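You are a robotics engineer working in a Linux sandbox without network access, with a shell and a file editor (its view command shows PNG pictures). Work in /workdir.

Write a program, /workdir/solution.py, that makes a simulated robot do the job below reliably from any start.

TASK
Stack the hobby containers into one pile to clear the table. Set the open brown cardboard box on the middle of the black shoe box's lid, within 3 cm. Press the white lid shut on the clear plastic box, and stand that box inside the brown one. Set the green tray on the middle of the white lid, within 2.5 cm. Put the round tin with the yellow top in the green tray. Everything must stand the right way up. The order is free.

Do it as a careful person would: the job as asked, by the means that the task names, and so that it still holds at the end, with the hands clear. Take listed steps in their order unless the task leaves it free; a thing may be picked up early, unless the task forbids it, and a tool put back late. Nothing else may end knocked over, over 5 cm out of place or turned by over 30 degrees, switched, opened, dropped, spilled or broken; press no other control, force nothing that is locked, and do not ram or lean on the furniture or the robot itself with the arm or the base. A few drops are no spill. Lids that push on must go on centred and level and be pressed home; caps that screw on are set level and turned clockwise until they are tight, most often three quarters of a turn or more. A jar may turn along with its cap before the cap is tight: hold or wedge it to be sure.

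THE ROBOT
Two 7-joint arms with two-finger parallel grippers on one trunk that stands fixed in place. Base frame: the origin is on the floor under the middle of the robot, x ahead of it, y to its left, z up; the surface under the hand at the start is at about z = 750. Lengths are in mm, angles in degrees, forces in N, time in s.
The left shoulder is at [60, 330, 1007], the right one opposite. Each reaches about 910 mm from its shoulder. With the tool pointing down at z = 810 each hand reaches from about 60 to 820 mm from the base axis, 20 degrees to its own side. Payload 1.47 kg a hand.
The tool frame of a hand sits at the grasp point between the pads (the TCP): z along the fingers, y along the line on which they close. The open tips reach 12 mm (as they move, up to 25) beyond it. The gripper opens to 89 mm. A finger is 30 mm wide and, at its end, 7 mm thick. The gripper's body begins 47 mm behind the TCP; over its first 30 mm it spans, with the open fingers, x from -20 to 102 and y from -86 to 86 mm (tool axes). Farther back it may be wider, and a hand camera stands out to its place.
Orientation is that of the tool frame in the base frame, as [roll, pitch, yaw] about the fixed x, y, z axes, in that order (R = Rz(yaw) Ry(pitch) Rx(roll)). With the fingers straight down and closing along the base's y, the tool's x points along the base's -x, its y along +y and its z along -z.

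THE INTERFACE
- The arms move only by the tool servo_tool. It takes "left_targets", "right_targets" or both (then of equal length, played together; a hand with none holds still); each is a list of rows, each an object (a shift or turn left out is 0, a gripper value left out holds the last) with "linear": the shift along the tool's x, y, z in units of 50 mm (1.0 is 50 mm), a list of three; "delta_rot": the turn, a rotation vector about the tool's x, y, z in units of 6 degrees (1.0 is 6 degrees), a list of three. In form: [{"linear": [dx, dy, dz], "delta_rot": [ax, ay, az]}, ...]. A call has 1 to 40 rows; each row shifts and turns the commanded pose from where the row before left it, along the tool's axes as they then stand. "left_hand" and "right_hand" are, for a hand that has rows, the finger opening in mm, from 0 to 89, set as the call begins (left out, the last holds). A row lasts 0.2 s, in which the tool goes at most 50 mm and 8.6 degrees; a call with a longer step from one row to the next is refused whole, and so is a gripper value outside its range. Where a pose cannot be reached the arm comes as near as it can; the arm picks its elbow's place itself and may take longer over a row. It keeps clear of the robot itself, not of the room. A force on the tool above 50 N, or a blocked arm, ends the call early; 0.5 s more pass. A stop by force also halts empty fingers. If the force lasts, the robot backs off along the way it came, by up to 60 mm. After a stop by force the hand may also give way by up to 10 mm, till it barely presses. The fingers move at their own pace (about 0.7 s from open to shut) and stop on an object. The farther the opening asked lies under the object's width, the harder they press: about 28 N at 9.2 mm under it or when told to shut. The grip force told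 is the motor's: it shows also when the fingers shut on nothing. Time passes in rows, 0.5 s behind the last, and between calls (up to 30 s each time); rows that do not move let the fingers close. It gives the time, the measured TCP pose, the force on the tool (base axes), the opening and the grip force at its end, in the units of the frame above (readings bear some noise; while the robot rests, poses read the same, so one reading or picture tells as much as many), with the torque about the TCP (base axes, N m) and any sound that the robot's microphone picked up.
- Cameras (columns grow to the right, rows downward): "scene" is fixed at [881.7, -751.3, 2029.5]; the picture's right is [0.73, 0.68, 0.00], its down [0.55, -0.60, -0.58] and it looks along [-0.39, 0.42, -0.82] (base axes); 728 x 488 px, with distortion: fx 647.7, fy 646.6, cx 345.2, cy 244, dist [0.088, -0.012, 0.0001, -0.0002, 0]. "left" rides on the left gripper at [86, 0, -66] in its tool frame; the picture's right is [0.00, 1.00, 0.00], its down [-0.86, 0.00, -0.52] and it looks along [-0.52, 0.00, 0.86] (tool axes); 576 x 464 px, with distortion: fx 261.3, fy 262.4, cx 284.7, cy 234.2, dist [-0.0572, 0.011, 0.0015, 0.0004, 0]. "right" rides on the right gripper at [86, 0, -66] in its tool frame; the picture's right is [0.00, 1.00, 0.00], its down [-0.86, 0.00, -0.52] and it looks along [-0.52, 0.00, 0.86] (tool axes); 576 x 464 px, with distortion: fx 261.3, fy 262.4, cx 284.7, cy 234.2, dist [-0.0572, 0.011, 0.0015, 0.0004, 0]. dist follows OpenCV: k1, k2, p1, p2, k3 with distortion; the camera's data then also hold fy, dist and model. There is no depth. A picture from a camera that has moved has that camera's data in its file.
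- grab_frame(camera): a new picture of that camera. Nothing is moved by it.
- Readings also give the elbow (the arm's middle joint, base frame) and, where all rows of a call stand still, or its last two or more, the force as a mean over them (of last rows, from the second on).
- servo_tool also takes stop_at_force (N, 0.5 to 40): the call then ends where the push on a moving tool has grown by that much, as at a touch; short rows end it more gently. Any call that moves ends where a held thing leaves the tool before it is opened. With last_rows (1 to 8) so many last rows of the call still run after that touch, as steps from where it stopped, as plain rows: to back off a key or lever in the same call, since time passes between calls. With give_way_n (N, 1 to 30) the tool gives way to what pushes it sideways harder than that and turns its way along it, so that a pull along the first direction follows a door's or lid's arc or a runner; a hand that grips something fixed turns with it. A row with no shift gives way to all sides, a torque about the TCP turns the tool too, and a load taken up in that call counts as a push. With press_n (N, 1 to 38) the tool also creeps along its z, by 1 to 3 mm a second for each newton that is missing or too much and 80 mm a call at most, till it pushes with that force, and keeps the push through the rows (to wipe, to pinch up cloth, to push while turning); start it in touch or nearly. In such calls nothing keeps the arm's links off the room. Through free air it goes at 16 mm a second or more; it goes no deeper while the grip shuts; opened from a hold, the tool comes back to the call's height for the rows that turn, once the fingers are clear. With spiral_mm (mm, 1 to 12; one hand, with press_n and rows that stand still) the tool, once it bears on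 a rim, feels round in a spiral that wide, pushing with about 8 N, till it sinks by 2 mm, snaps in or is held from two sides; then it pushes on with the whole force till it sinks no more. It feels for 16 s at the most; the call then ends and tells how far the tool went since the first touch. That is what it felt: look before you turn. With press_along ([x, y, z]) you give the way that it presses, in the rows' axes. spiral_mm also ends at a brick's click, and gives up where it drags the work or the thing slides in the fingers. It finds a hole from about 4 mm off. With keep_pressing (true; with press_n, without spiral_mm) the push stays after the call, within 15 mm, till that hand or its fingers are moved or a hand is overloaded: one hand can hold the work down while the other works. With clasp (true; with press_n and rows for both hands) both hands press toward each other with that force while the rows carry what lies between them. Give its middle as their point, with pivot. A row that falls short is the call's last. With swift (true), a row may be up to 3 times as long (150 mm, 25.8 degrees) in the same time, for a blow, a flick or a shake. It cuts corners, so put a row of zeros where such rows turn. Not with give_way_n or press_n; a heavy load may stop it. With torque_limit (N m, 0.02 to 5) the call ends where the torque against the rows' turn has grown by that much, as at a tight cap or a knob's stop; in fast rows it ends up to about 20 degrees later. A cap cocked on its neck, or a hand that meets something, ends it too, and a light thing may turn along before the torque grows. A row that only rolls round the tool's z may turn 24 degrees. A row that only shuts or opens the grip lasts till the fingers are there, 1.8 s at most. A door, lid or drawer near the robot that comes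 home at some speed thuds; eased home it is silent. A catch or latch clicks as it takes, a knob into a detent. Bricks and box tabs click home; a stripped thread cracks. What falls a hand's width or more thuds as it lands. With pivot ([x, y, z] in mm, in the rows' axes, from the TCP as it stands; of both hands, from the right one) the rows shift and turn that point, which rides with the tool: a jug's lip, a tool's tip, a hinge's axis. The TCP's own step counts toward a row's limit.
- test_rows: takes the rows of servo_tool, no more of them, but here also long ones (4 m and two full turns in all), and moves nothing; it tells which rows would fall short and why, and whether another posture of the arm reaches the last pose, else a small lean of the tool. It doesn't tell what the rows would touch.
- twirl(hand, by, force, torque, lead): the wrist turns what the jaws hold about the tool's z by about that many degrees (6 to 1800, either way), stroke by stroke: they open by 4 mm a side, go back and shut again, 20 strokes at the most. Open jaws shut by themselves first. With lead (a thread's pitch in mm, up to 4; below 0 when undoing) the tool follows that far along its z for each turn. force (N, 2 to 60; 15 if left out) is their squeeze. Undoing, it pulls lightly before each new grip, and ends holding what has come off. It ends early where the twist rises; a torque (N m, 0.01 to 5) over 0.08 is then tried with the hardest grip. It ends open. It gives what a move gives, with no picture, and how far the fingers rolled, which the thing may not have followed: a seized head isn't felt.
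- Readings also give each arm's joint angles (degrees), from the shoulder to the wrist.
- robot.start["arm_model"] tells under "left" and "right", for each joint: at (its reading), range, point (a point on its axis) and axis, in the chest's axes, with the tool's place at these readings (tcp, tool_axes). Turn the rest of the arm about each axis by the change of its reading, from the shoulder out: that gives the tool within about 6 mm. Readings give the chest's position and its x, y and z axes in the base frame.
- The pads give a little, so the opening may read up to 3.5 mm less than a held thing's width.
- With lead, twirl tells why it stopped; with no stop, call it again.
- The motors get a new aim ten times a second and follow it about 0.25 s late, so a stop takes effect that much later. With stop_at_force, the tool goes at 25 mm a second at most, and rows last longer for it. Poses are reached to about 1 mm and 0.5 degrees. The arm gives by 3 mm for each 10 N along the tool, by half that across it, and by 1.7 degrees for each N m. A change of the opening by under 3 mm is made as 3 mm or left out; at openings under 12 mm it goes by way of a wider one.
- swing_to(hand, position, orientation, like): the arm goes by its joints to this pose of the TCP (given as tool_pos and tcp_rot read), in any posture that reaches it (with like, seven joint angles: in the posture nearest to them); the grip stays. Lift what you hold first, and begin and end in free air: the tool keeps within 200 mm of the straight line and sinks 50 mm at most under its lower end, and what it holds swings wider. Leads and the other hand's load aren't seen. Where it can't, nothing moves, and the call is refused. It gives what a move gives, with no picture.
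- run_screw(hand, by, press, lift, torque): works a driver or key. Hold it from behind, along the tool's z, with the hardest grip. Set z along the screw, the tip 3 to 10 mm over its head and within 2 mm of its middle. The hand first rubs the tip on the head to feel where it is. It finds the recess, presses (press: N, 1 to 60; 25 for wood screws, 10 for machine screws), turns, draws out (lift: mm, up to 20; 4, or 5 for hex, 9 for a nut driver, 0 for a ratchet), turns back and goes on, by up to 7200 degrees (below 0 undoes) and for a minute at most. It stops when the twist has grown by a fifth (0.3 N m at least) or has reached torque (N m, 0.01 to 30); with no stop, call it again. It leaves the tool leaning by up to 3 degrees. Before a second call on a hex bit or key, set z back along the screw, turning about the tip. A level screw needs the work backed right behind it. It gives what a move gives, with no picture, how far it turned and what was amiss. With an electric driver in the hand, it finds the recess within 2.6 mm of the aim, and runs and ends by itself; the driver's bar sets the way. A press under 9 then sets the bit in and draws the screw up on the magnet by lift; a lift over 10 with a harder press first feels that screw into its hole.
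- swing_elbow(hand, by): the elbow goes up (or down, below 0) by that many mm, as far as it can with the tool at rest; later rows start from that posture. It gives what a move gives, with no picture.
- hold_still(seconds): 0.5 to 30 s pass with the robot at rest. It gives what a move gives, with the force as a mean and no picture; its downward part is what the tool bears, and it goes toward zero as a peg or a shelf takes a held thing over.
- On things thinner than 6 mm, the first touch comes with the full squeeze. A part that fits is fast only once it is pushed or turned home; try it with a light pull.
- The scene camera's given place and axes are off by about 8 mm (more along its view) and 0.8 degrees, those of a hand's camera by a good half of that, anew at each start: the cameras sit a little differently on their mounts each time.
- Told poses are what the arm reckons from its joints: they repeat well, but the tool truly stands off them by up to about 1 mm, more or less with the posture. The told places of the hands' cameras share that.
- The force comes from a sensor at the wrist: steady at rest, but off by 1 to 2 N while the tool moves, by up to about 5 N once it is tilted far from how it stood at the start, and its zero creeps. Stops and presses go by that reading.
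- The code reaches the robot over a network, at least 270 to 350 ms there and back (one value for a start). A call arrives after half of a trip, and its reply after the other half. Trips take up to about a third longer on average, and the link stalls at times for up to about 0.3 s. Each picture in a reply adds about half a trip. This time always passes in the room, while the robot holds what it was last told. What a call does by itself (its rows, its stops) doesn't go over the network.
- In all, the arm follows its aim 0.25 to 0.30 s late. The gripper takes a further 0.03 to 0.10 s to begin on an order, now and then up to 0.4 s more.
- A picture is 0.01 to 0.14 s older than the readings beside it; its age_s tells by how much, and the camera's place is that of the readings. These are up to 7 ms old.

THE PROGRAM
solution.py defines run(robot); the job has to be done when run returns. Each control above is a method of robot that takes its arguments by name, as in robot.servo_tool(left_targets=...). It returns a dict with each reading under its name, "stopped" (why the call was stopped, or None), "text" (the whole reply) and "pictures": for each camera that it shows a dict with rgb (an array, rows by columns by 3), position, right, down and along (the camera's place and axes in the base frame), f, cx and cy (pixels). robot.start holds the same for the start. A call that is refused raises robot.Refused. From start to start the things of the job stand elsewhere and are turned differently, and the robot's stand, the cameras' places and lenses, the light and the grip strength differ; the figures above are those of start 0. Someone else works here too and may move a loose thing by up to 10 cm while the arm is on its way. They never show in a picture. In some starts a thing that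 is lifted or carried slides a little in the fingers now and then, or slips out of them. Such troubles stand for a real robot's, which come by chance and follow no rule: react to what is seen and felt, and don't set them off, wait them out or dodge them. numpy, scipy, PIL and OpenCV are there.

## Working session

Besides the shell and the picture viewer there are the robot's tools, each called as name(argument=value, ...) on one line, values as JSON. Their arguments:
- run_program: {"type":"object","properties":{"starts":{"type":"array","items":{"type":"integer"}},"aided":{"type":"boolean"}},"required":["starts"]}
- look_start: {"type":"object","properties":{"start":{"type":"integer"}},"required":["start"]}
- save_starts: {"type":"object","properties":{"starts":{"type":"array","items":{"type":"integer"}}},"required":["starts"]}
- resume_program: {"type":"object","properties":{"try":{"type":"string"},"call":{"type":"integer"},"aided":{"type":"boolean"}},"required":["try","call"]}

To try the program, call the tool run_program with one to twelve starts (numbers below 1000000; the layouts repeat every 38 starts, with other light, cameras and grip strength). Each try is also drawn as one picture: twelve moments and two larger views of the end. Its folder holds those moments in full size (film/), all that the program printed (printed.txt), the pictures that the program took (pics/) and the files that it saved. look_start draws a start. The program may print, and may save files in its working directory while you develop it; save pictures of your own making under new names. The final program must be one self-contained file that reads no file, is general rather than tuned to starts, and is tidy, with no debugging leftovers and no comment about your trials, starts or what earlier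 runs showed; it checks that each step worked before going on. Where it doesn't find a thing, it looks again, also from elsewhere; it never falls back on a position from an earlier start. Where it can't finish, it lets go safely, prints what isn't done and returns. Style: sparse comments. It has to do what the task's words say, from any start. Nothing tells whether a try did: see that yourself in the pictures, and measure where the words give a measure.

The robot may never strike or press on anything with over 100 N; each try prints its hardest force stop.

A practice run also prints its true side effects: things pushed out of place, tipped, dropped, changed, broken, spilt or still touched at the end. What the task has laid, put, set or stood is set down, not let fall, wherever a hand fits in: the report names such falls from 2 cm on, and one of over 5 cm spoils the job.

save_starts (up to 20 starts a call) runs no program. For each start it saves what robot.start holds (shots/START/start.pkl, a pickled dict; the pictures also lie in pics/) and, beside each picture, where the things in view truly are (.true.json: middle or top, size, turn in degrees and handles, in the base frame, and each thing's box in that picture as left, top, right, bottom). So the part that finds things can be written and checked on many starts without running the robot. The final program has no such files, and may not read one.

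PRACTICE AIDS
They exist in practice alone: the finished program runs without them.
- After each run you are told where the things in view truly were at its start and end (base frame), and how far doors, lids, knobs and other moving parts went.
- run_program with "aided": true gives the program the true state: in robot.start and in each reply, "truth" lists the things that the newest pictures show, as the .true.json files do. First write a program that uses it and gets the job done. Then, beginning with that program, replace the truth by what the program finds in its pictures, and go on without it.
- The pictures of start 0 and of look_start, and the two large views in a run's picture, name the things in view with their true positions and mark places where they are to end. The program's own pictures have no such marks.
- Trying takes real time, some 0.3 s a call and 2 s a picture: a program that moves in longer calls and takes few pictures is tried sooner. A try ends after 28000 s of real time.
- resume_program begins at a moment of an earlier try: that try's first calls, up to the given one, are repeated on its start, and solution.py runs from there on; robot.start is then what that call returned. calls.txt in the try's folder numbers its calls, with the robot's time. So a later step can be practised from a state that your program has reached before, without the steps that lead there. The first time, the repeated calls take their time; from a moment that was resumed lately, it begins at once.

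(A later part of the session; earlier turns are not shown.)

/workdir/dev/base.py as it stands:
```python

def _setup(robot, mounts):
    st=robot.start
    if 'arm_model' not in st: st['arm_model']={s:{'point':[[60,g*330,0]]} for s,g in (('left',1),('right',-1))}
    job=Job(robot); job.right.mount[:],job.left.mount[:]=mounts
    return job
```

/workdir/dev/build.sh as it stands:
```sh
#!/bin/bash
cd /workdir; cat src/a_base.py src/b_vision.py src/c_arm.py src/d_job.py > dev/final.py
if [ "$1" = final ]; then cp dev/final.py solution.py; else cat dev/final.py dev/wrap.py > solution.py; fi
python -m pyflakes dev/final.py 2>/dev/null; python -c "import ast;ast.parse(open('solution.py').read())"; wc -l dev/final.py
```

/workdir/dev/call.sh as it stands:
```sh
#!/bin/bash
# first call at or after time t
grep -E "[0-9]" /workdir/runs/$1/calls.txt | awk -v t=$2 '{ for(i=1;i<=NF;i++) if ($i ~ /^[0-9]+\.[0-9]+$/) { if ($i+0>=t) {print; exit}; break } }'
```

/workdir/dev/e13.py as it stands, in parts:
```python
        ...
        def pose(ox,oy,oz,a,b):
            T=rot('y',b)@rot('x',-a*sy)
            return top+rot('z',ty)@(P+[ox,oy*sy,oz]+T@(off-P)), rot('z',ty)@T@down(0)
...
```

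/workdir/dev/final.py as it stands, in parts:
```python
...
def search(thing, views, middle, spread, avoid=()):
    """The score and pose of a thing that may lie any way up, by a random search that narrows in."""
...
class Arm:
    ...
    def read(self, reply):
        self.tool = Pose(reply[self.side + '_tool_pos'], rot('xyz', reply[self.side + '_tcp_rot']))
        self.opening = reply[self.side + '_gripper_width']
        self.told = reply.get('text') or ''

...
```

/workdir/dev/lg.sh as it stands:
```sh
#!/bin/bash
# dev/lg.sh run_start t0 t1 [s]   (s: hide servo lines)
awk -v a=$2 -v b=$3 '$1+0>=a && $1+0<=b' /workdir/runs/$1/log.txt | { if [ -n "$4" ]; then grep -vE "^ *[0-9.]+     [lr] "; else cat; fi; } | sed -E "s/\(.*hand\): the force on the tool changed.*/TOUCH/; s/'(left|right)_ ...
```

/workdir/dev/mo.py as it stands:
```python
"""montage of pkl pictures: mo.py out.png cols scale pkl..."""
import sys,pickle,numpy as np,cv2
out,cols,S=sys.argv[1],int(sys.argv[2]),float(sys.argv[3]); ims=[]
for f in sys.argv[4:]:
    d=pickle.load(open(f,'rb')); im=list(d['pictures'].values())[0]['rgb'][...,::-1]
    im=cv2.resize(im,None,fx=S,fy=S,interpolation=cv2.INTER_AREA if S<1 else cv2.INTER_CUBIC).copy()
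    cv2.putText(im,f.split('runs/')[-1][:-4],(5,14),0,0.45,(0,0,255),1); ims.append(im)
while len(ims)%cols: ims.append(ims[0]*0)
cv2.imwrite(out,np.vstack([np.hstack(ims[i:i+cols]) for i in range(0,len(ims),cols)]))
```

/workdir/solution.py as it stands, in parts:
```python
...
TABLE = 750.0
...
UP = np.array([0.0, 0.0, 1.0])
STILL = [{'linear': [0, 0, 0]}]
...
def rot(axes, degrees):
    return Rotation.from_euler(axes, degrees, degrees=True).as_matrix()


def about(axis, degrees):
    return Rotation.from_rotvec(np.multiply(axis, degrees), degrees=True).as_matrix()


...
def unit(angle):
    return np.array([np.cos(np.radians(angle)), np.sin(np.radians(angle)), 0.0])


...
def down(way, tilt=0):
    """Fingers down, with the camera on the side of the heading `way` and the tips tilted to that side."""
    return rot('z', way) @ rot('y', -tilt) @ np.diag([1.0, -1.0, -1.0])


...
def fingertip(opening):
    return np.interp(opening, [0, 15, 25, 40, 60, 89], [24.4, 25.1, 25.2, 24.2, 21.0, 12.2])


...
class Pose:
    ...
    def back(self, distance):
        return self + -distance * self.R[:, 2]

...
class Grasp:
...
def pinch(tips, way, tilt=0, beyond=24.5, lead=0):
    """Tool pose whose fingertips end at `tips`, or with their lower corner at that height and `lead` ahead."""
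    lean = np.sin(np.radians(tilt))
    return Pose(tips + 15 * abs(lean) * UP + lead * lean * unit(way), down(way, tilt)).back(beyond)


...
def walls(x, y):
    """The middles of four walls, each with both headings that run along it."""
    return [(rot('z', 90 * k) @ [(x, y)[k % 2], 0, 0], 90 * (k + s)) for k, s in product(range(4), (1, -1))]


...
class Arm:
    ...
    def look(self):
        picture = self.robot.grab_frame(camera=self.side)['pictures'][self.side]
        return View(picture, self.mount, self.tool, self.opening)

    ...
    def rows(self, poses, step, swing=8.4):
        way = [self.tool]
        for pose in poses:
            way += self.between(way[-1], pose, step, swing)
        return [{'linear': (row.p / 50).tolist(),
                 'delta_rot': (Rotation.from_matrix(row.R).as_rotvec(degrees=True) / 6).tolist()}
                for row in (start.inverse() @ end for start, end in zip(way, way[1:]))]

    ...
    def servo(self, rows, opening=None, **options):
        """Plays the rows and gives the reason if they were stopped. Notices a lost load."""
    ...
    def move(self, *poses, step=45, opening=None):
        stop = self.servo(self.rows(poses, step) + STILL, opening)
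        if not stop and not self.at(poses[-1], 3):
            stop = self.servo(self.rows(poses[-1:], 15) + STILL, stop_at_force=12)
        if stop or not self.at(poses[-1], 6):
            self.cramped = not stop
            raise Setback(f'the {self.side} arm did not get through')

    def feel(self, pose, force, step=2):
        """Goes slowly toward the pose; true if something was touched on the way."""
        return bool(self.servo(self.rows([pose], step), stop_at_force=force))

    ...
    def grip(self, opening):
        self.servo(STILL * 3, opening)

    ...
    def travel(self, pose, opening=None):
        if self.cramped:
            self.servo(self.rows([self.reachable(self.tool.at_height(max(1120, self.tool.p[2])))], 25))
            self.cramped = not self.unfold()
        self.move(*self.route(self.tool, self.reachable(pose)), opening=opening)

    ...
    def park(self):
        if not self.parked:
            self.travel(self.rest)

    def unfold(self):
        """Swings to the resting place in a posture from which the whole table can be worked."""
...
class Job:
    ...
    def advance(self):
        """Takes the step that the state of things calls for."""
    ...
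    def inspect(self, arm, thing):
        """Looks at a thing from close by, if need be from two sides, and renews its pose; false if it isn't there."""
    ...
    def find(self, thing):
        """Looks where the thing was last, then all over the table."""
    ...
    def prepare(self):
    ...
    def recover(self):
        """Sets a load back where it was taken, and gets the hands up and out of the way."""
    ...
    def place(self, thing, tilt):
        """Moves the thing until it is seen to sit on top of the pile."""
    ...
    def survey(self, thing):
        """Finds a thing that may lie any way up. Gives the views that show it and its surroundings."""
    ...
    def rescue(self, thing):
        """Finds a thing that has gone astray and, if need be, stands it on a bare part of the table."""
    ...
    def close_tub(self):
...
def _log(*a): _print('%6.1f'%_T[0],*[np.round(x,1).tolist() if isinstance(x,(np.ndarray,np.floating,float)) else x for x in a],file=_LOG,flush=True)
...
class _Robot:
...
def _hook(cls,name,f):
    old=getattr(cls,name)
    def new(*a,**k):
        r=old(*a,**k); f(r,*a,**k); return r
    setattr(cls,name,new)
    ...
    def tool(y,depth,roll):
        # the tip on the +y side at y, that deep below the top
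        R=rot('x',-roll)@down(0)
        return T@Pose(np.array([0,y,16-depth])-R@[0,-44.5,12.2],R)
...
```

resume_program(try="046_start1", call=83, aided=true)

```text
start 1: the program crashed; ended at 214 s after 15 calls; force stops 0; side effects: parts tray was dropped, not set down; picture: runs/047_start1/film.png
truly, at the start (base frame, mm): kit box middle [398.0, 286.0, 768.0], turned -22.0 degrees; box lid middle [440.0, 0.0, 852.0], turned 0.0 degrees; lidded parts box middle [365.0, -487.0, 780.0], turned -36.0 degrees; kit box top [398.0, 286.0, 751.0], turned -22.0 degrees; parts tray middle [764.0, -228.0, 758.0], turned 0.0 degrees; lid middle [510.0, -230.0, 763.0], turned -90.0 degrees; tin of beeswax middle [593.0, 167.0, 762.0], turned 99.0 degrees; parts tray top [764.0, -228.0, 751.0], turned 0.0 degrees; shoe box middle [440.0, 0.0, 808.0], turned 0.0 degrees; front bumper middle [643.0, -23.0, 751.0], turned -12.0 degrees; side panel middle [735.0, 90.0, 807.0], turned 18.0 degrees; rear bumper middle [667.0, 10.0, 751.0], turned -49.0 degrees; hub disc middle [686.0, 33.0, 751.0], turned -25.0 degrees; windscreen frame middle [735.0, 119.0, 789.0], turned 108.0 degrees; dashboard middle [716.0, 41.0, 751.0], turned -109.0 degrees; hub disc middle [694.0, -28.0, 751.0], turned -132.0 degrees
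truly, at the end (base frame, mm): kit box middle [398.0, 286.0, 768.0], turned -22.0 degrees; box lid middle [440.0, 0.0, 852.0], turned 0.0 degrees; lidded parts box middle [364.0, -488.0, 780.0], turned -37.0 degrees; kit box top [398.0, 286.0, 751.0], turned -22.0 degrees; parts tray middle [488.0, -474.0, 758.0], turned -35.0 degrees; lid middle [510.0, -230.0, 763.0], turned -89.0 degrees; tin of beeswax middle [593.0, 167.0, 762.0], turned 99.0 degrees; parts tray top [488.0, -474.0, 751.0], turned -35.0 degrees; display base middle [655.0, -605.0, 756.0], turned -90.0 degrees; plywood sheet middle [725.0, -385.0, 751.0], turned -8.0 degrees; hub disc middle [766.0, -354.0, 751.0], turned -8.0 degrees; sanding block middle [790.0, -675.0, 765.0], turned -10.0 degrees; spoked wheel middle [704.0, -132.0, 751.0], turned 6.0 degrees; pliers middle [893.0, -412.0, 758.0], turned -78.0 degrees; spoked wheel middle [753.0, -131.0, 751.0], turned 10.0 degrees; axle bar middle [683.0, -70.0, 751.0], turned -80.0 degrees
Traceback (most recent call last):
  File "solution.py", line 1477, in run
    try: _run(_Robot(robot))
         ~~~~^^^^^^^^^^^^^^^
  File "solution.py", line 1505, in _job
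    arm.move(arm.tool+40*UP,step=10)
    ~~~~~~~~^^^^^^^^^^^^^^^^^^^^^^^^
  File "solution.py", line 814, in move
    raise Setback(f'the {self.side} arm did not get through')
<run_path>.Setback: the right arm did not get through
```

```bash
cd /workdir && dev/lg.sh 047_start1 0 1000; python dev/mo.py /tmp/m.png 3 0.7 runs/047_start1/s00*.pkl
```

```text
 193.1 r 3 {h: 89.0} [340.4, -450.4, 1099.7] [179.8, -0.2, 0.3] F [-0.23, -0.19, 0.1] w 88.8 
 195.6 r 8 [494.8, -461.8, 925.9] [-179.9, 0.3, -16.9] F [-0.4, -0.5, 0.0] w 88.8 
 195.6 SEE 0 inspect green tray 0.93 [495.7, -461.0, 750.0] y-33.8 t0.0 ERR [0.6, 0.4, -0.0] 0.2 (true t0)
 195.6 tips [524.1, -418.6, 762.0] [474.7, -492.3, 768.2]
 197.7 r 4 {h: 89.0} [500.1, -455.1, 817.1] [176.1, 0.1, -33.8] F [-0.5, -0.3, 0.2] w 88.8 
 199.0 r 2 [499.5, -454.7, 792.1] [175.9, -0.2, -33.7] F [-0.1, -0.1, 0.1] w 88.8 
 201.4 r 8 {'saf': 3} [501.0, -453.5, 777.7] [176.0, -0.2, -33.7] F [-0.4, -0.1, -0.1] w 88.8 
 203.9 r 6 [493.4, -463.6, 777.4] [176.1, 0.3, -34.2] F [-0.2, 0.0, -0.1] w 88.8 
 206.3 r 5 {'saf': 30} [494.5, -466.8, 777.4] [179.5, -0.3, -34.0] F [-1.8, 0.5, 8.3] w 89.3 
 210.0 r 12 {'saf': 30} [495.0, -467.2, 776.2] [179.0, -0.6, -33.7] F [-2.7, 1.4, 26.1] w 89.5 
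 212.1 r 3 {h: 70.0} [495.9, -467.0, 777.3] [178.5, -0.5, -33.7] F [-3.03, 2.1, 27.92] w 87.6 
 213.5 r 5 [491.4, -464.1, 790.0] [-179.8, 0.2, -33.3] F [-0.3, -0.1, -0.2] w 70.3 row 3 (right hand): the held thing left the tool; the commanded 
 213.5 CRASH Traceback (most recent call last):
 File "solution.py", line 1477, in run
 try: _run(_Robot(robot))
 ~~~~^^^^^^^^^^^^^^^
 File "solution.py", line 1505, in _job
 arm.move(arm.tool+40*UP,step=10)
 ~~~~~~~~^^^^^^^^^^^^^^^^^^^^^^^^
 File "solution.py", line 814, in move
 raise Setback(f'the {self.side} arm did not get through')
<run_path>.Setback: the right arm did not get through
```

View /tmp/m.png

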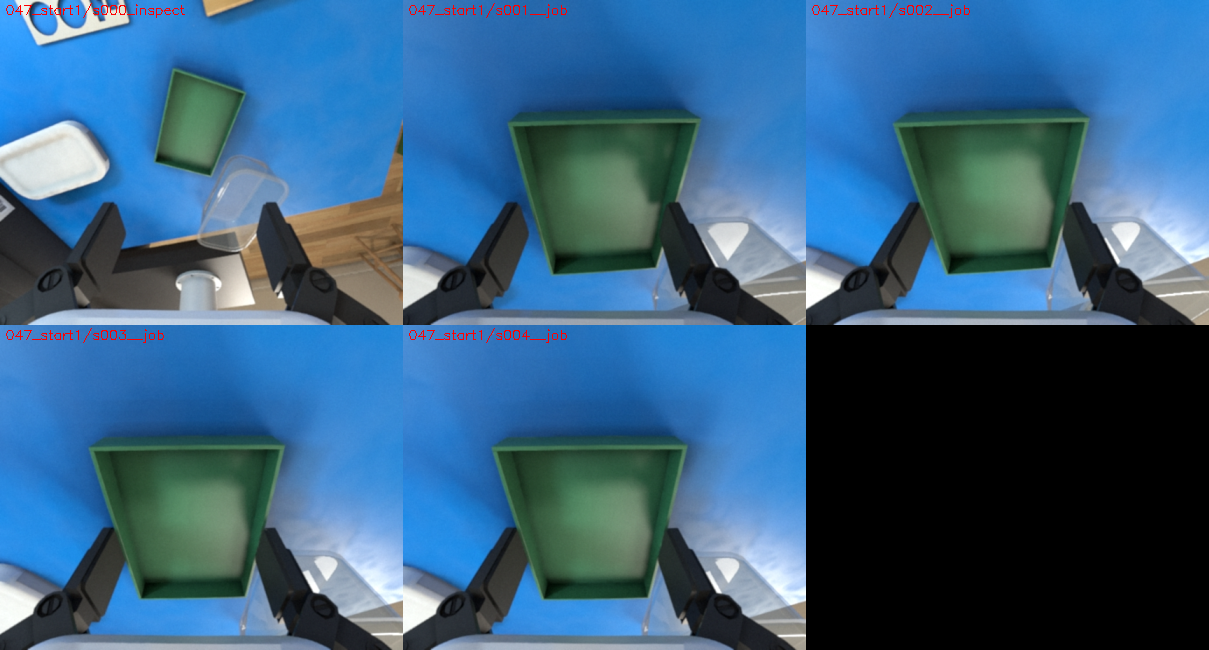

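```bash
cd /workdir && cat > dev/t17.py <<'E'
import re,glob,collections
out=collections.defaultdict(list)
for f in sorted(glob.glob('runs/*/log.txt')):
    L=open(f).read().split('\n')
    for i,l in enumerate(L):
        m=re.search(r'SAY Trying again: the (.*) (slipped out|was DROPPED)',l)
        if not m: continue
        for k in L[i:i+80]:
            s=re.search(r'SURVEY (.*) misses \d+ (\[.*?\]) y\S+ t(\S+) .*true t(\d+)',k)
            if s and s[1]==m[1]:
                p=eval(s[2]); out[m[1],m[2][:3]].append((int(s[4]),round(p[2]),f[5:-8])); break
for k,v in out.items():
    print(k,len(v),'upright table',sum(t<10 and z<775 for t,z,_ in v),'upright high',sum(t<10 and z>=775 for t,z,_ in v),'other',[(t,z) for t,z,_ in v if t>=10])
E
python dev/t17.py; dev/lg.sh 041_start22 785 840 | cut -c1-150
```

```text
('brown box', 'sli') 2 upright table 2 upright high 0 other []
('green tray', 'sli') 10 upright table 9 upright high 0 other [(178, 754)]
('round tin', 'sli') 6 upright table 4 upright high 0 other [(180, 770), (180, 770)]
('clear box', 'was') 4 upright table 1 upright high 1 other [(28, 811), (81, 813)]
('white lid', 'was') 3 upright table 0 upright high 0 other [(180, 770), (179, 772), (180, 770)]
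('green tray', 'was') 3 upright table 2 upright high 0 other [(58, 925)]
('round tin', 'was') 4 upright table 1 upright high 0 other [(90, 895), (14, 947), (180, 804)]
('white lid', 'sli') 29 upright table 17 upright high 1 other [(16, 928), (64, 795), (15, 926), (180, 770), (174, 782), (180, 770), (180, 770), (16, 765), (51, 911), (157, 771), (180, 769)]
('clear box', 'sli') 8 upright table 4 upright high 0 other [(81, 784), (180, 812), (180, 811), (14, 758)]
 786.9 r 17 [479.7, -480.2, 1199.3] [179.7, 0.1, -90.1] F [-0.4, -0.2, 0.1] w 0.0 
 786.9 SEE 116 overviews green tray 1.00 [743.4, -199.3, 734.9] y-1.8 t3.9 ERR [5.1, 9.2, -15.1] -1.8 (true t0)
 792.3 r 18 [699.5, -207.1, 903.9] [179.7, -15.9, 11.1] F [-0.5, -0.1, 0.0] w 0.0 
 792.3 SEE 117 inspect green tray 0.99 [738.8, -209.4, 750.0] y-0.0 t0.0 ERR [0.8, -1.4, -0.0] -0.0 (true t0)
 792.3 PLAN green tray right [-0.0, -43.5, 29.0] head -0.0 tilt 0.0
 795.9 r 11 {h: 26.0} [738.5, -252.9, 938.6] [180.0, 0.1, 0.0] F [-0.4, 0.2, -0.2] w 25.9 
 795.9 SEE 118 confirm green tray 0.99 [738.6, -210.2, 750.0] y-0.2 t0.0 ERR [0.6, -2.2, -0.0] -0.2 (true t0)
 798.6 r 6 [739.1, -253.0, 807.3] [-179.6, -0.2, -0.4] F [-0.5, -0.2, -0.1] w 25.9 
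 798.6 SEE 119 confirm green tray 0.93 [738.1, -209.3, 750.0] y0.1 t0.0 ERR [0.1, -1.3, -0.0] 0.1 (true t0)
 800.4 r 2 [737.8, -252.9, 808.0] [-179.9, 0.1, 0.1] F [-0.3, -0.1, -0.1] w 25.9 
 803.0 r 8 {'saf': 3} [738.6, -253.1, 779.6] [179.7, -0.2, 0.1] F [-0.5, -0.2, 0.4] w 25.9 
 805.1 r 3 {h: 0.0} [738.3, -253.2, 779.2] [179.7, -0.1, 0.1] F [-0.5, -0.13, 0.07] w 2.1 
 805.1 TRACK 120 take green tray 0.89 [738.2, -209.2, 749.3] y0.4 t0.2 ERR [0.2, -1.1, -0.7] 0.4 (true t0)
 807.3 r 4 [738.8, -252.4, 791.0] [179.7, -0.2, 0.1] F [-0.5, -0.2, -0.5] w 2.1 
 810.1 r 10 [710.3, -257.0, 1015.1] [179.8, 0.1, 0.1] F [-0.5, -0.2, 0.1] w 0.0 row 10 (right hand): the held thing left the tool; the commanded ['hea
 810.1 SAY Trying again: the green tray slipped out.
 811.9 r 3 {h: 20.0} [710.4, -257.0, 1015.0] [179.8, 0.2, 0.1] F [-0.41, -0.22, -0.05] w 19.9 
 814.3 r 7 [670.6, -260.8, 1090.7] [179.8, 0.2, 0.1] F [-0.4, -0.1, -0.1] w 19.9 
 814.3 LETGO
 817.4 r 11 [617.4, -323.2, 1169.6] [-179.9, -0.1, -79.6] F [-0.4, 0.0, 0.0] w 19.9 
 821.2 r 12 [610.6, -230.5, 1169.3] [-179.9, -0.1, 10.0] F [-0.4, -0.2, 0.2] w 19.9 
 825.2 r 12 [585.0, -142.1, 1170.8] [-180.0, -0.1, 100.2] F [-0.4, -0.3, 0.2] w 19.9 
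 825.2 SEARCH 121 green tray 0.89 [626.5, -401.5, 755.0] y-156.9 t5.3 ERR [1.0, -0.4, 2.9] 0.1 (true t178)
 829.8 r 9 [626.4, -402.6, 1009.8] [-179.7, 0.0, 102.6] F [-0.5, 0.0, 0.1] w 19.9 
 834.3 r 15 [627.4, -401.7, 1010.7] [-179.9, -0.1, -7.2] F [-0.3, 0.0, 0.1] w 19.9 
 838.8 r 15 [627.3, -401.6, 1009.8] [-179.9, 0.1, -117.1] F [-0.6, -0.1, 0.0] w 19.9 
 838.8 SEARCH 124 green tray 0.99 [626.8, -403.1, 752.2] y23.3 t4.1 ERR [-0.2, -1.4, 0.1] 0.3 (true t178)
 838.8 FOLLOW 125 sightings white lid 0.00 NONE
 838.8 SURVEY green tray misses 0 [626.7, -402.7, 753.6] y23.2 t3.8 ERR [0.0, -1.4, 1.6] 0.2 (true t178)
```

```bash
cd /workdir && cat > dev/e25.py <<'E'

def _flip(job):
    tray=job.tray
    tray.rescues=[Grasp(pinch(p+4.5*UP,h,56,lead=8),26,20,(0.8,6)) for p,h in walls(63.5,43.5) if h%180]
    def landing(grasp):
        axis=np.cross(grasp.pose.R[:,2],-UP); axis/=np.linalg.norm(axis); R=about(axis,118)
        return Pose((TABLE-(tray.body@R[2]).min())*UP-R@(8*UP)*[1,1,0],R)
    tray.landing=landing; tray.astray=True; tray.misses=2
    job.rescue(tray); del tray.landing
def _job(robot):
    job=Job(robot)
    for a in (job.right,job.left): a.unfold()
    job.prepare()
    job.place(job.box,6); job.pile.append(job.box); job.place(job.tub,6); job.pile.append(job.tub); job.close_tub()
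    job.find(job.tray); _flip(job)
    job.survey(job.tray)
    job.right.park(); job.right.look()
_run=_job
E
dev/build.sh; cat dev/e25.py >> solution.py
```

```text
1412 dev/final.py
```

run_program(starts=[1], aided=true)

```text
start 1: the program crashed; ended at 81 s after 39 calls; force stops 0; side effects: none; picture: runs/048_start1/film.png
truly, at the start (base frame, mm): kit box middle [398.0, 286.0, 768.0], turned -22.0 degrees; box lid middle [440.0, 0.0, 852.0], turned 0.0 degrees; lidded parts box middle [365.0, -487.0, 780.0], turned -36.0 degrees; kit box top [398.0, 286.0, 751.0], turned -22.0 degrees; parts tray middle [764.0, -228.0, 758.0], turned 0.0 degrees; lid middle [510.0, -230.0, 763.0], turned -90.0 degrees; tin of beeswax middle [593.0, 167.0, 762.0], turned 99.0 degrees; parts tray top [764.0, -228.0, 751.0], turned 0.0 degrees; shoe box middle [440.0, 0.0, 808.0], turned 0.0 degrees; front bumper middle [643.0, -23.0, 751.0], turned -12.0 degrees; side panel middle [735.0, 90.0, 807.0], turned 18.0 degrees; rear bumper middle [667.0, 10.0, 751.0], turned -49.0 degrees; hub disc middle [686.0, 33.0, 751.0], turned -25.0 degrees; windscreen frame middle [735.0, 119.0, 789.0], turned 108.0 degrees; dashboard middle [716.0, 41.0, 751.0], turned -109.0 degrees; hub disc middle [694.0, -28.0, 751.0], turned -132.0 degrees
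truly, at the end (base frame, mm): kit box middle [396.0, 340.0, 768.0], turned -20.0 degrees; box lid middle [440.0, 0.0, 852.0], turned 0.0 degrees; lidded parts box middle [365.0, -487.0, 780.0], turned -36.0 degrees; kit box top [396.0, 340.0, 751.0], turned -20.0 degrees; parts tray middle [764.0, -228.0, 758.0], turned 0.0 degrees; lid middle [510.0, -230.0, 763.0], turned -90.0 degrees; tin of beeswax middle [593.0, 167.0, 762.0], turned 99.0 degrees; parts tray top [764.0, -228.0, 751.0], turned 0.0 degrees; shoe box middle [440.0, 0.0, 808.0], turned 0.0 degrees; front bumper middle [643.0, -23.0, 751.0], turned -12.0 degrees; rear bumper middle [667.0, 10.0, 751.0], turned -49.0 degrees; hub disc middle [686.0, 33.0, 751.0], turned -25.0 degrees; side panel middle [730.0, 106.0, 757.0], turned 18.0 degrees; side panel middle [735.0, 90.0, 807.0], turned 18.0 degrees; windscreen frame middle [735.0, 119.0, 789.0], turned 108.0 degrees; dashboard middle [716.0, 41.0, 751.0], turned -109.0 degrees
Traceback (most recent call last):
  File "solution.py", line 1477, in run
    try: _run(_Robot(robot))
         ~~~~^^^^^^^^^^^^^^^
  File "solution.py", line 1492, in _job
    job.place(job.box,6); job.pile.append(job.box); job.place(job.tub,6); job.pile.append(job.tub); job.close_tub()
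    ~~~~~~~~~^^^^^^^^^^^
  File "solution.py", line 1186, in place
    self.pick(arm, thing, grasp)
    ~~~~~~~~~^^^^^^^^^^^^^^^^^^^
  File "solution.py", line 1122, in pick
    self.confirm(arm, thing, 10)
    ~~~~~~~~~~~~^^^^^^^^^^^^^^^^
  File "solution.py", line 1092, in confirm
    raise Setback(f'the {thing.name} has been moved')
<run_path>.Setback: the brown box has been moved
```

```bash
cd /workdir && dev/lg.sh 048_start1 0 1000 s | grep -E "CAL|OPTION|SURVEY|SAY|CRASH|LETGO"; ls runs/048_start1 | tail -9; tail -2 runs/048_start1/calls.txt
```

```text
 29.6 CAL right [5.7, -1.57, -4.67, -0.37, 0.06, -0.1] [366.2, -487.2, 750.0] y143.9 t0.0 ERR [1.1, 0.5, 0.5] -0.1 (true t0)
 56.4 CAL left [-4.39, 1.61, -9.28, -0.26, 0.32, 0.31] [399.1, 286.3, 750.0] y157.6 t0.0 ERR [0.9, 0.7, -0.0] -0.4 (true t0)
 80.3 CRASH Traceback (most recent call last):
s010_calibrate.pkl
s011_calibrate.pkl
s012_inspect.pkl
s013_prepare.pkl
s014_prepare.pkl
s015_inspect.pkl
s016_confirm.pkl
s017_confirm.pkl
solution.py
38 80.3 s servo_tool
39 80.6 s grab_frame
```

```bash
cd /workdir && python - <<'E'
s=open('dev/e25.py').read()
a=s.index("    job.prepare()"); b=s.index("    job.find(job.tray)")
s=s[:a]+"""    while len(job.pile)<4:
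        try: job.advance()
        except Setback as e: print(e); job.album=[]; job.recover()
"""+s[b:]
open('dev/e25.py','w').write(s)
E
dev/build.sh; cat dev/e25.py >> solution.py
```

```text
1412 dev/final.py
```

run_program(starts=[1], aided=true)

```text
start 1: the program ran to its end; ended at 344 s after 162 calls; force stops 0; side effects: none; picture: runs/049_start1/film.png
truly, at the start (base frame, mm): kit box middle [398.0, 286.0, 768.0], turned -22.0 degrees; box lid middle [440.0, 0.0, 852.0], turned 0.0 degrees; lidded parts box middle [365.0, -487.0, 780.0], turned -36.0 degrees; kit box top [398.0, 286.0, 751.0], turned -22.0 degrees; parts tray middle [764.0, -228.0, 758.0], turned 0.0 degrees; lid middle [510.0, -230.0, 763.0], turned -90.0 degrees; tin of beeswax middle [593.0, 167.0, 762.0], turned 99.0 degrees; parts tray top [764.0, -228.0, 751.0], turned 0.0 degrees; shoe box middle [440.0, 0.0, 808.0], turned 0.0 degrees; front bumper middle [643.0, -23.0, 751.0], turned -12.0 degrees; side panel middle [735.0, 90.0, 807.0], turned 18.0 degrees; rear bumper middle [667.0, 10.0, 751.0], turned -49.0 degrees; hub disc middle [686.0, 33.0, 751.0], turned -25.0 degrees; windscreen frame middle [735.0, 119.0, 789.0], turned 108.0 degrees; dashboard middle [716.0, 41.0, 751.0], turned -109.0 degrees; hub disc middle [694.0, -28.0, 751.0], turned -132.0 degrees
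truly, at the end (base frame, mm): kit box middle [442.0, 8.0, 887.0], turned -89.0 degrees; box lid middle [440.0, 0.0, 851.0], turned 0.0 degrees; lidded parts box middle [439.0, 18.0, 901.0], turned 0.0 degrees; kit box top [442.0, 8.0, 870.0], turned -89.0 degrees; parts tray middle [411.0, -358.0, 758.0], turned -78.0 degrees; lid middle [439.0, 18.0, 930.0], turned 0.0 degrees; tin of beeswax middle [593.0, 167.0, 762.0], turned 99.0 degrees; parts tray top [411.0, -358.0, 751.0], turned -78.0 degrees
```

```bash
cd /workdir && dev/lg.sh 049_start1 0 1000 s | grep -E "CAL|OPTION|SURVEY|SAY|CRASH"; ls runs/049_start1 | tail -9; tail -2 runs/049_start1/calls.txt
```

```text
 29.5 CAL right [5.93, -1.35, -4.66, -0.33, 0.03, -0.11] [366.2, -487.3, 750.0] y143.9 t0.0 ERR [1.1, 0.4, 0.5] -0.1 (true t0)
 56.4 CAL left [-4.15, 1.96, -9.13, -0.22, 0.3, 0.31] [399.0, 286.2, 750.0] y157.6 t0.0 ERR [0.8, 0.5, -0.0] -0.4 (true t0)
 259.4 SURVEY green tray misses 2 [765.0, -227.8, 747.9] y-179.7 t0.6 ERR [1.1, 0.3, -2.1] 0.3 (true t0)
 279.3 OPTION right 1 lean 55.5 cost 0.0 land 118.0 lean 62.0 [451.1, -296.8, 794.6] z 844.6
 337.6 SURVEY green tray misses 0 [411.8, -359.2, 748.2] y102.2 t0.6 ERR [1.3, 0.6, -1.8] 0.2 (true t0)
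s043_rescue.pkl
s044_sightings.pkl
s045_sightings.pkl
s046_sightings.pkl
s047_sightings.pkl
s048_sightings.pkl
s049_sightings.pkl
s050__job.pkl
solution.py
161 343.3 s servo_tool
162 343.6 s grab_frame
```

```bash
cd /workdir; dev/lg.sh 049_start1 279 315 | cut -c1-150; python dev/mo.py /tmp/m.png 3 0.7 runs/049_start1/s04[789]*.pkl
```

```text
 279.3 r 12 [339.4, -450.1, 1100.9] [-179.9, -0.2, -0.2] F [-0.4, 0.0, 0.0] w 0.0 
 279.3 OPTION right 1 lean 55.5 cost 0.0 land 118.0 lean 62.0 [451.1, -296.8, 794.6] z 844.6
 279.3 CAN True
 285.7 r 25 {h: 26.0} [701.1, -302.2, 819.2] [-179.2, -55.7, 89.6] F [-0.4, 0.1, -0.2] w 25.9 
 286.9 r 2 [702.2, -301.8, 821.2] [-179.3, -55.6, 89.7] F [-0.4, 0.1, 0.1] w 25.9 
 291.6 r 19 {'saf': 3} [702.0, -240.4, 778.9] [-179.2, -54.9, 89.6] F [-0.2, -0.2, -0.1] w 25.9 
 293.5 r 3 {h: 0.0} [702.1, -240.9, 779.1] [-179.3, -54.9, 89.7] F [-0.22, -0.25, -0.07] w 1.9 
 295.1 r 4 [702.0, -240.9, 791.4] [-179.1, -54.9, 89.5] F [-0.3, -0.1, -0.6] w 1.9 
 296.9 r 5 [701.5, -241.1, 844.3] [-179.2, -55.6, 90.0] F [-0.1, 0.0, -0.4] w 1.9 
 302.6 r 24 [451.7, -296.4, 838.2] [179.6, 61.7, 29.4] F [-0.3, 0.5, -0.5] w 1.9 
 306.1 r 23 {'saf': 2} [451.1, -296.5, 805.2] [179.7, 61.7, 29.4] F [-0.6, 0.4, -0.3] w 1.9 row 13 TOUCH
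 307.7 r 3 {h: 20.0} [451.2, -296.6, 805.2] [179.6, 61.7, 29.4] F [-0.49, 0.49, -0.07] w 19.9 
 309.7 r 6 [508.1, -263.4, 840.6] [179.6, 61.7, 29.4] F [-0.5, 0.4, 0.0] w 19.9 
 309.7 LETGO
```

View /tmp/m.png

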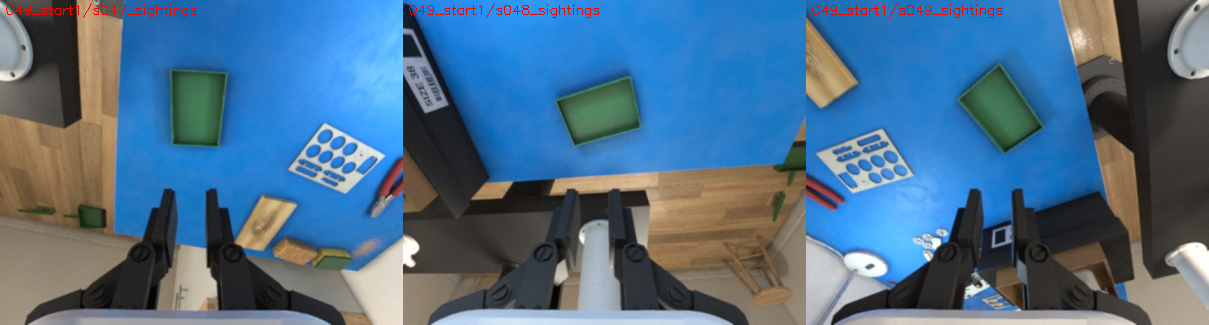

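```bash
cd /workdir && dev/call.sh 049_start1 296.8; dev/call.sh 041_start22 814; grep CAL runs/041_start22/log.txt; cat > dev/e26.py <<'E'
def _job(robot):
    job=_setup(robot,([5.93, -1.35, -4.66, -0.33, 0.03, -0.11],[-4.15, 1.96, -9.13, -0.22, 0.3, 0.31]))
    arm,tray=job.right,job.tray
    arm.move(arm.tool+50*UP)
    arm.move(Pose([430,-420,900],down(30,-60)),step=25)
    arm.move(Pose([430,-420,862],down(30,-88)),step=25)
    arm.look()
    arm.grip(40)
    arm.move(arm.tool.back(60)+80*UP)
    arm.park()
    tray.pose=Pose([430,-420,750]); job.pile=[job.shoe]; job.shoe.pose=Pose([440,0,750])
    job.survey(tray); arm.park(); arm.look()
_run=_job
E
dev/build.sh; cat dev/base.py dev/e26.py >> solution.py
```

```text
143 296.9 s servo_tool
376 814.3 s servo_tool
  29.6 CAL right [2.5, 0.45, 11.67, 0.25, 0.67, 0.39] [428.2, -557.3, 750.0] y110.8 t0.0 ERR [-0.4, -0.1, 0.5] -0.2 (true t0)
  56.1 CAL left [-3.87, 1.36, -3.19, -0.19, 0.46, 0.41] [416.6, 432.0, 750.0] y107.1 t0.0 ERR [-0.1, -0.4, -0.0] 0.1 (true t0)
1412 dev/final.py
```

resume_program(try="049_start1", call=143, aided=true)

```text
start 1: the program ran to its end; ended at 345 s after 21 calls; force stops 0; side effects: parts tray was dropped, not set down; picture: runs/050_start1/film.png
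truly, at the start (base frame, mm): kit box middle [398.0, 286.0, 768.0], turned -22.0 degrees; box lid middle [440.0, 0.0, 852.0], turned 0.0 degrees; lidded parts box middle [365.0, -487.0, 780.0], turned -36.0 degrees; kit box top [398.0, 286.0, 751.0], turned -22.0 degrees; parts tray middle [764.0, -228.0, 758.0], turned 0.0 degrees; lid middle [510.0, -230.0, 763.0], turned -90.0 degrees; tin of beeswax middle [593.0, 167.0, 762.0], turned 99.0 degrees; parts tray top [764.0, -228.0, 751.0], turned 0.0 degrees; shoe box middle [440.0, 0.0, 808.0], turned 0.0 degrees; front bumper middle [643.0, -23.0, 751.0], turned -12.0 degrees; side panel middle [735.0, 90.0, 807.0], turned 18.0 degrees; rear bumper middle [667.0, 10.0, 751.0], turned -49.0 degrees; hub disc middle [686.0, 33.0, 751.0], turned -25.0 degrees; windscreen frame middle [735.0, 119.0, 789.0], turned 108.0 degrees; dashboard middle [716.0, 41.0, 751.0], turned -109.0 degrees; hub disc middle [694.0, -28.0, 751.0], turned -132.0 degrees
truly, at the end (base frame, mm): kit box middle [442.0, 8.0, 887.0], turned -89.0 degrees; box lid middle [440.0, 0.0, 851.0], turned 0.0 degrees; lidded parts box middle [439.0, 18.0, 901.0], turned 0.0 degrees; kit box top [442.0, 8.0, 870.0], turned -89.0 degrees; parts tray middle [484.0, -520.0, 758.0], turned 135.0 degrees; lid middle [439.0, 18.0, 930.0], turned 0.0 degrees; tin of beeswax middle [593.0, 167.0, 762.0], turned 99.0 degrees; parts tray top [484.0, -520.0, 751.0], turned 135.0 degrees
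```

```bash
cd /workdir && dev/lg.sh 050_start1 0 1000 | cut -c1-150 | grep -v "^ *[0-9.]* r 1[25] "; tail -1 runs/050_start1/calls.txt; python dev/mo.py /tmp/m.png 4 0.55 runs/050_start1/s00[0456]*.pkl
```

```text
 298.4 r 3 [701.1, -241.5, 893.8] [-179.2, -55.6, 89.9] F [0.0, -0.1, -0.5] w 1.9 
 303.6 r 22 [429.6, -419.1, 899.6] [-179.7, 59.7, 29.9] F [-0.3, 0.6, -0.3] w 1.9 
 305.5 r 5 [430.6, -420.5, 861.4] [171.1, 88.0, 21.4] F [-0.4, 0.7, -0.4] w 1.9 
 307.9 r 3 {h: 40.0} [430.5, -420.4, 861.6] [171.5, 87.9, 21.8] F [-0.43, 0.68, -0.07] w 40.1 
 309.5 r 4 [482.3, -390.3, 943.8] [171.1, 87.9, 21.4] F [-0.5, 0.5, 0.2] w 40.1 
 314.5 r 21 [340.2, -449.7, 1100.1] [179.9, 0.1, 0.1] F [-0.5, 0.1, 0.1] w 40.1 
 318.1 r 14 [404.4, -527.3, 1170.2] [179.9, 0.2, -104.0] F [-0.6, 0.1, 0.1] w 40.1 
 325.5 SEARCH 1 green tray 0.96 [485.6, -522.9, 766.3] y-44.4 t177.1 ERR [-3.3, 0.5, 0.3] 0.6 (true t0)
 329.6 r 8 [484.0, -523.2, 1009.3] [180.0, -0.2, 85.5] F [-0.6, 0.2, 0.1] w 40.1 
 338.2 SEARCH 4 green tray 1.00 [485.4, -521.4, 764.3] y135.6 t179.9 ERR [-2.0, 0.0, -1.7] 0.6 (true t0)
 338.2 FOLLOW 5 sightings black shoe box 0.00 NONE
 338.2 SURVEY green tray misses 0 [485.7, -521.5, 748.6] y135.4 t1.1 ERR [-2.1, -0.3, -1.4] 0.4 (true t0)
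 344.6 r 19 [339.6, -449.8, 1099.7] [-179.9, 0.2, 0.2] F [-0.5, 0.2, -0.2] w 40.1 
164 344.9 s grab_frame
```

View /tmp/m.png

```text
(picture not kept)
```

```bash
cd /workdir && cat > dev/e26.py <<'E'
def _job(robot):
    job=_setup(robot,([2.5, 0.45, 11.67, 0.25, 0.67, 0.39],[-3.87, 1.36, -3.19, -0.19, 0.46, 0.41]))
    arm,tray=job.right,job.tray
    tray.pose=Pose([627,-403,750],rot('z',23))
    job.inspect(arm,tray)
_run=_job
E
dev/build.sh; cat dev/base.py dev/e26.py >> solution.py; python dev/mo.py /tmp/m.png 3 0.7 runs/041_start22/s12[456]*.pkl
```

```text
1412 dev/final.py
```

resume_program(try="041_start22", call=376, aided=true)

```text
start 22: the program ran to its end; ended at 817 s after 2 calls; force stops 0; side effects: parts tray tipped; parts tray was dropped, not set down; picture: runs/051_start22/film.png
truly, at the start (base frame, mm): kit box middle [417.0, 432.0, 768.0], turned -73.0 degrees; box lid middle [440.0, 0.0, 852.0], turned 0.0 degrees; lidded parts box middle [428.0, -557.0, 780.0], turned 111.0 degrees; kit box top [417.0, 432.0, 751.0], turned -73.0 degrees; parts tray middle [738.0, -208.0, 758.0], turned 0.0 degrees; lid middle [510.0, -230.0, 763.0], turned -90.0 degrees; tin of beeswax middle [610.0, 200.0, 762.0], turned -90.0 degrees; parts tray top [738.0, -208.0, 751.0], turned 0.0 degrees; shoe box middle [440.0, 0.0, 808.0], turned 0.0 degrees; side panel middle [735.0, 90.0, 807.0], turned 18.0 degrees; front bumper middle [643.0, -23.0, 751.0], turned -12.0 degrees; rear bumper middle [667.0, 10.0, 751.0], turned -49.0 degrees; hub disc middle [686.0, 33.0, 751.0], turned -25.0 degrees; windscreen frame middle [735.0, 118.0, 789.0], turned 108.0 degrees; steering wheel middle [738.0, 104.0, 771.0], turned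 108.0 degrees; side panel middle [730.0, 106.0, 757.0], turned 18.0 degrees
truly, at the end (base frame, mm): kit box middle [439.0, -1.0, 888.0], turned -90.0 degrees; box lid middle [439.0, -2.0, 852.0], turned 0.0 degrees; lidded parts box middle [434.0, -16.0, 902.0], turned 178.0 degrees; kit box top [439.0, -1.0, 871.0], turned -90.0 degrees; parts tray middle [626.0, -402.0, 760.0], turned 23.0 degrees; lid middle [434.0, -16.0, 931.0], turned 178.0 degrees; tin of beeswax middle [610.0, 200.0, 762.0], turned -90.0 degrees; parts tray top [626.0, -402.0, 767.0], turned 23.0 degrees; plywood sheet middle [725.0, -386.0, 751.0], turned -8.0 degrees; hub disc middle [765.0, -355.0, 751.0], turned -8.0 degrees; display base middle [655.0, -605.0, 756.0], turned -90.0 degrees; pliers middle [893.0, -413.0, 758.0], turned -78.0 degrees; spoked wheel middle [704.0, -132.0, 751.0], turned 6.0 degrees; spoked wheel middle [753.0, -132.0, 751.0], turned 10.0 degrees; spoked wheel middle [789.0, -130.0, 751.0], turned -44.0 degrees; floor plate middle [747.0, -99.0, 754.0], turned -123.0 degrees
```

```bash
cd /workdir && dev/lg.sh 051_start22 0 2000 | cut -c1-150
```

```text
 816.8 r 8 [627.0, -403.0, 924.9] [179.8, -0.1, -7.3] F [-0.4, -0.1, 0.0] w 19.9 
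 816.8 SEE 0 inspect green tray 0.73 [626.5, -402.4, 750.0] y23.6 t0.0 ERR [0.3, -0.5, -2.0] 0.6 (true t178)
```

View /tmp/m.png

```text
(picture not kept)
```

```bash
cd /workdir && cat > dev/e26.py <<'E'
def _job(robot):
    job=_setup(robot,([2.5, 0.45, 11.67, 0.25, 0.67, 0.39],[-3.87, 1.36, -3.19, -0.19, 0.46, 0.41]))
    arm,tray=job.right,job.tray
    T=tray.pose=Pose([626.5,-402.4,750],rot('z',23.3))
    s=25
    p=T@pinch(np.array([-65,45,4])+(s-15)*unit(-45),-45,0,21)
    arm.travel(p+60*UP,66); arm.move(p+25*UP); arm.feel(p,3)
    arm.look()
    arm.grip(46)
    arm.look()
    arm.servo(arm.rows([arm.tool+30*UP],5)+STILL*5)
    arm.look()
_run=_job
E
dev/build.sh; cat dev/base.py dev/e26.py >> solution.py
```

```text
1412 dev/final.py
```

resume_program(try="041_start22", call=376, aided=true)

```text
start 22: the program ran to its end; ended at 829 s after 8 calls; force stops 0; side effects: parts tray tipped; parts tray was dropped, not set down; picture: runs/052_start22/film.png
truly, at the start (base frame, mm): kit box middle [417.0, 432.0, 768.0], turned -73.0 degrees; box lid middle [440.0, 0.0, 852.0], turned 0.0 degrees; lidded parts box middle [428.0, -557.0, 780.0], turned 111.0 degrees; kit box top [417.0, 432.0, 751.0], turned -73.0 degrees; parts tray middle [738.0, -208.0, 758.0], turned 0.0 degrees; lid middle [510.0, -230.0, 763.0], turned -90.0 degrees; tin of beeswax middle [610.0, 200.0, 762.0], turned -90.0 degrees; parts tray top [738.0, -208.0, 751.0], turned 0.0 degrees; shoe box middle [440.0, 0.0, 808.0], turned 0.0 degrees; side panel middle [735.0, 90.0, 807.0], turned 18.0 degrees; front bumper middle [643.0, -23.0, 751.0], turned -12.0 degrees; rear bumper middle [667.0, 10.0, 751.0], turned -49.0 degrees; hub disc middle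 [686.0, 33.0, 751.0], turned -25.0 degrees; windscreen frame middle [735.0, 118.0, 789.0], turned 108.0 degrees; steering wheel middle [738.0, 104.0, 771.0], turned 108.0 degrees; side panel middle [730.0, 106.0, 757.0], turned 18.0 degrees
truly, at the end (base frame, mm): kit box middle [439.0, -1.0, 888.0], turned -90.0 degrees; box lid middle [439.0, -2.0, 852.0], turned 0.0 degrees; lidded parts box middle [434.0, -16.0, 902.0], turned 178.0 degrees; parts tray middle [630.0, -402.0, 760.0], turned 26.0 degrees; lid middle [434.0, -16.0, 931.0], turned 178.0 degrees; tin of beeswax middle [610.0, 200.0, 762.0], turned -90.0 degrees; parts tray top [630.0, -402.0, 767.0], turned 26.0 degrees; plywood sheet middle [725.0, -386.0, 751.0], turned -8.0 degrees; hub disc middle [765.0, -355.0, 751.0], turned -8.0 degrees; display base middle [655.0, -605.0, 756.0], turned -90.0 degrees; spoked wheel middle [704.0, -132.0, 751.0], turned 6.0 degrees; spoked wheel middle [753.0, -132.0, 751.0], turned 10.0 degrees; pliers middle [893.0, -413.0, 758.0], turned -78.0 degrees; axle bar middle [683.0, -70.0, 751.0], turned -80.0 degrees; floor plate middle [747.0, -99.0, 754.0], turned -123.0 degrees; spoked wheel middle [789.0, -130.0, 751.0], turned -44.0 degrees
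```

```bash
cd /workdir && dev/lg.sh 052_start22 0 2000 | cut -c1-150;  python dev/mo.py /tmp/m.png 3 0.6 runs/052_start22/s00*.pkl
```

```text
 817.4 r 11 {h: 66.0} [558.0, -390.4, 834.3] [179.8, 0.1, -21.7] F [-0.5, -0.1, 0.1] w 66.5 
 818.7 r 2 [558.8, -390.6, 800.0] [-179.7, -0.2, -21.7] F [-0.4, -0.2, 0.0] w 66.5 
 822.2 r 13 {'saf': 3} [558.9, -390.9, 775.5] [179.8, 0.1, -21.7] F [-0.5, 0.0, 0.1] w 66.5 
 824.5 r 3 {h: 46.0} [558.9, -390.9, 775.6] [179.8, 0.1, -21.7] F [-0.48, -0.12, 0.1] w 46.5 
 828.1 r 11 [559.2, -390.6, 805.1] [179.8, 0.1, -21.7] F [-0.44, 0.05, -0.08] w 46.5 
```

View /tmp/m.png

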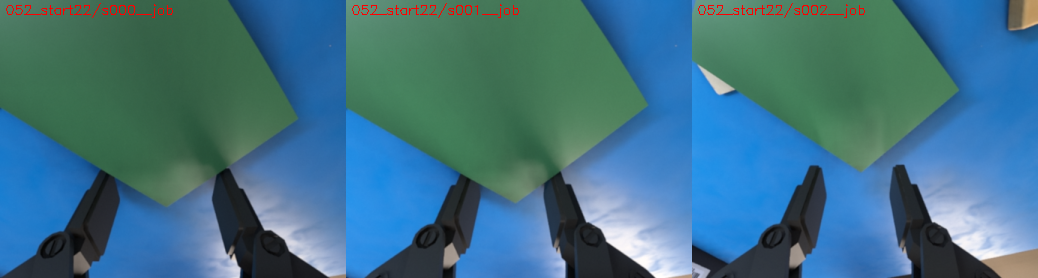

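```bash
cd /workdir && cat > dev/e26.py <<'E'
def _job(robot):
    job=_setup(robot,([2.5, 0.45, 11.67, 0.25, 0.67, 0.39],[-3.87, 1.36, -3.19, -0.19, 0.46, 0.41]))
    arm,tray=job.right,job.tray
    T=tray.pose=Pose([626.5,-402.4,750],rot('z',23.3))
    d=3
    p=T@pinch(np.array([0,45-d+15,18]),90,0,fingertip(0))
    arm.travel(p+60*UP,0); arm.move(p+12*UP); arm.feel(p+-8*UP,3)
    top=arm.tool; out=T.R[:,1]
    arm.look()
    def at(a,r=14.3):
        a=np.radians(a); return top+out*(r*np.sin(a)+d)+UP*(r*np.cos(a)-16)
    arm.servo(arm.rows([at(a) for a in range(-10,21,10)],10)); arm.look()
    arm.servo(arm.rows([at(a) for a in range(30,41,10)],10)); arm.look()
    arm.servo(arm.rows([at(a) for a in range(50,61,10)],10)); arm.look()
    arm.servo(arm.rows([at(a) for a in range(70,81,10)],10)); arm.look()
    arm.servo(arm.rows([arm.tool+30*out+20*UP,arm.tool+110*out+80*UP],10)); arm.look()
_run=_job
E
cat >> dev/base.py <<'E'
_hook(Arm,'look',lambda v,a:_log('TRUE',_TR.get('parts tray',{}).get('centre'),_TR.get('parts tray',{}).get('tilt')))
E
dev/build.sh; cat dev/base.py dev/e26.py >> solution.py
```

```text
1412 dev/final.py
```

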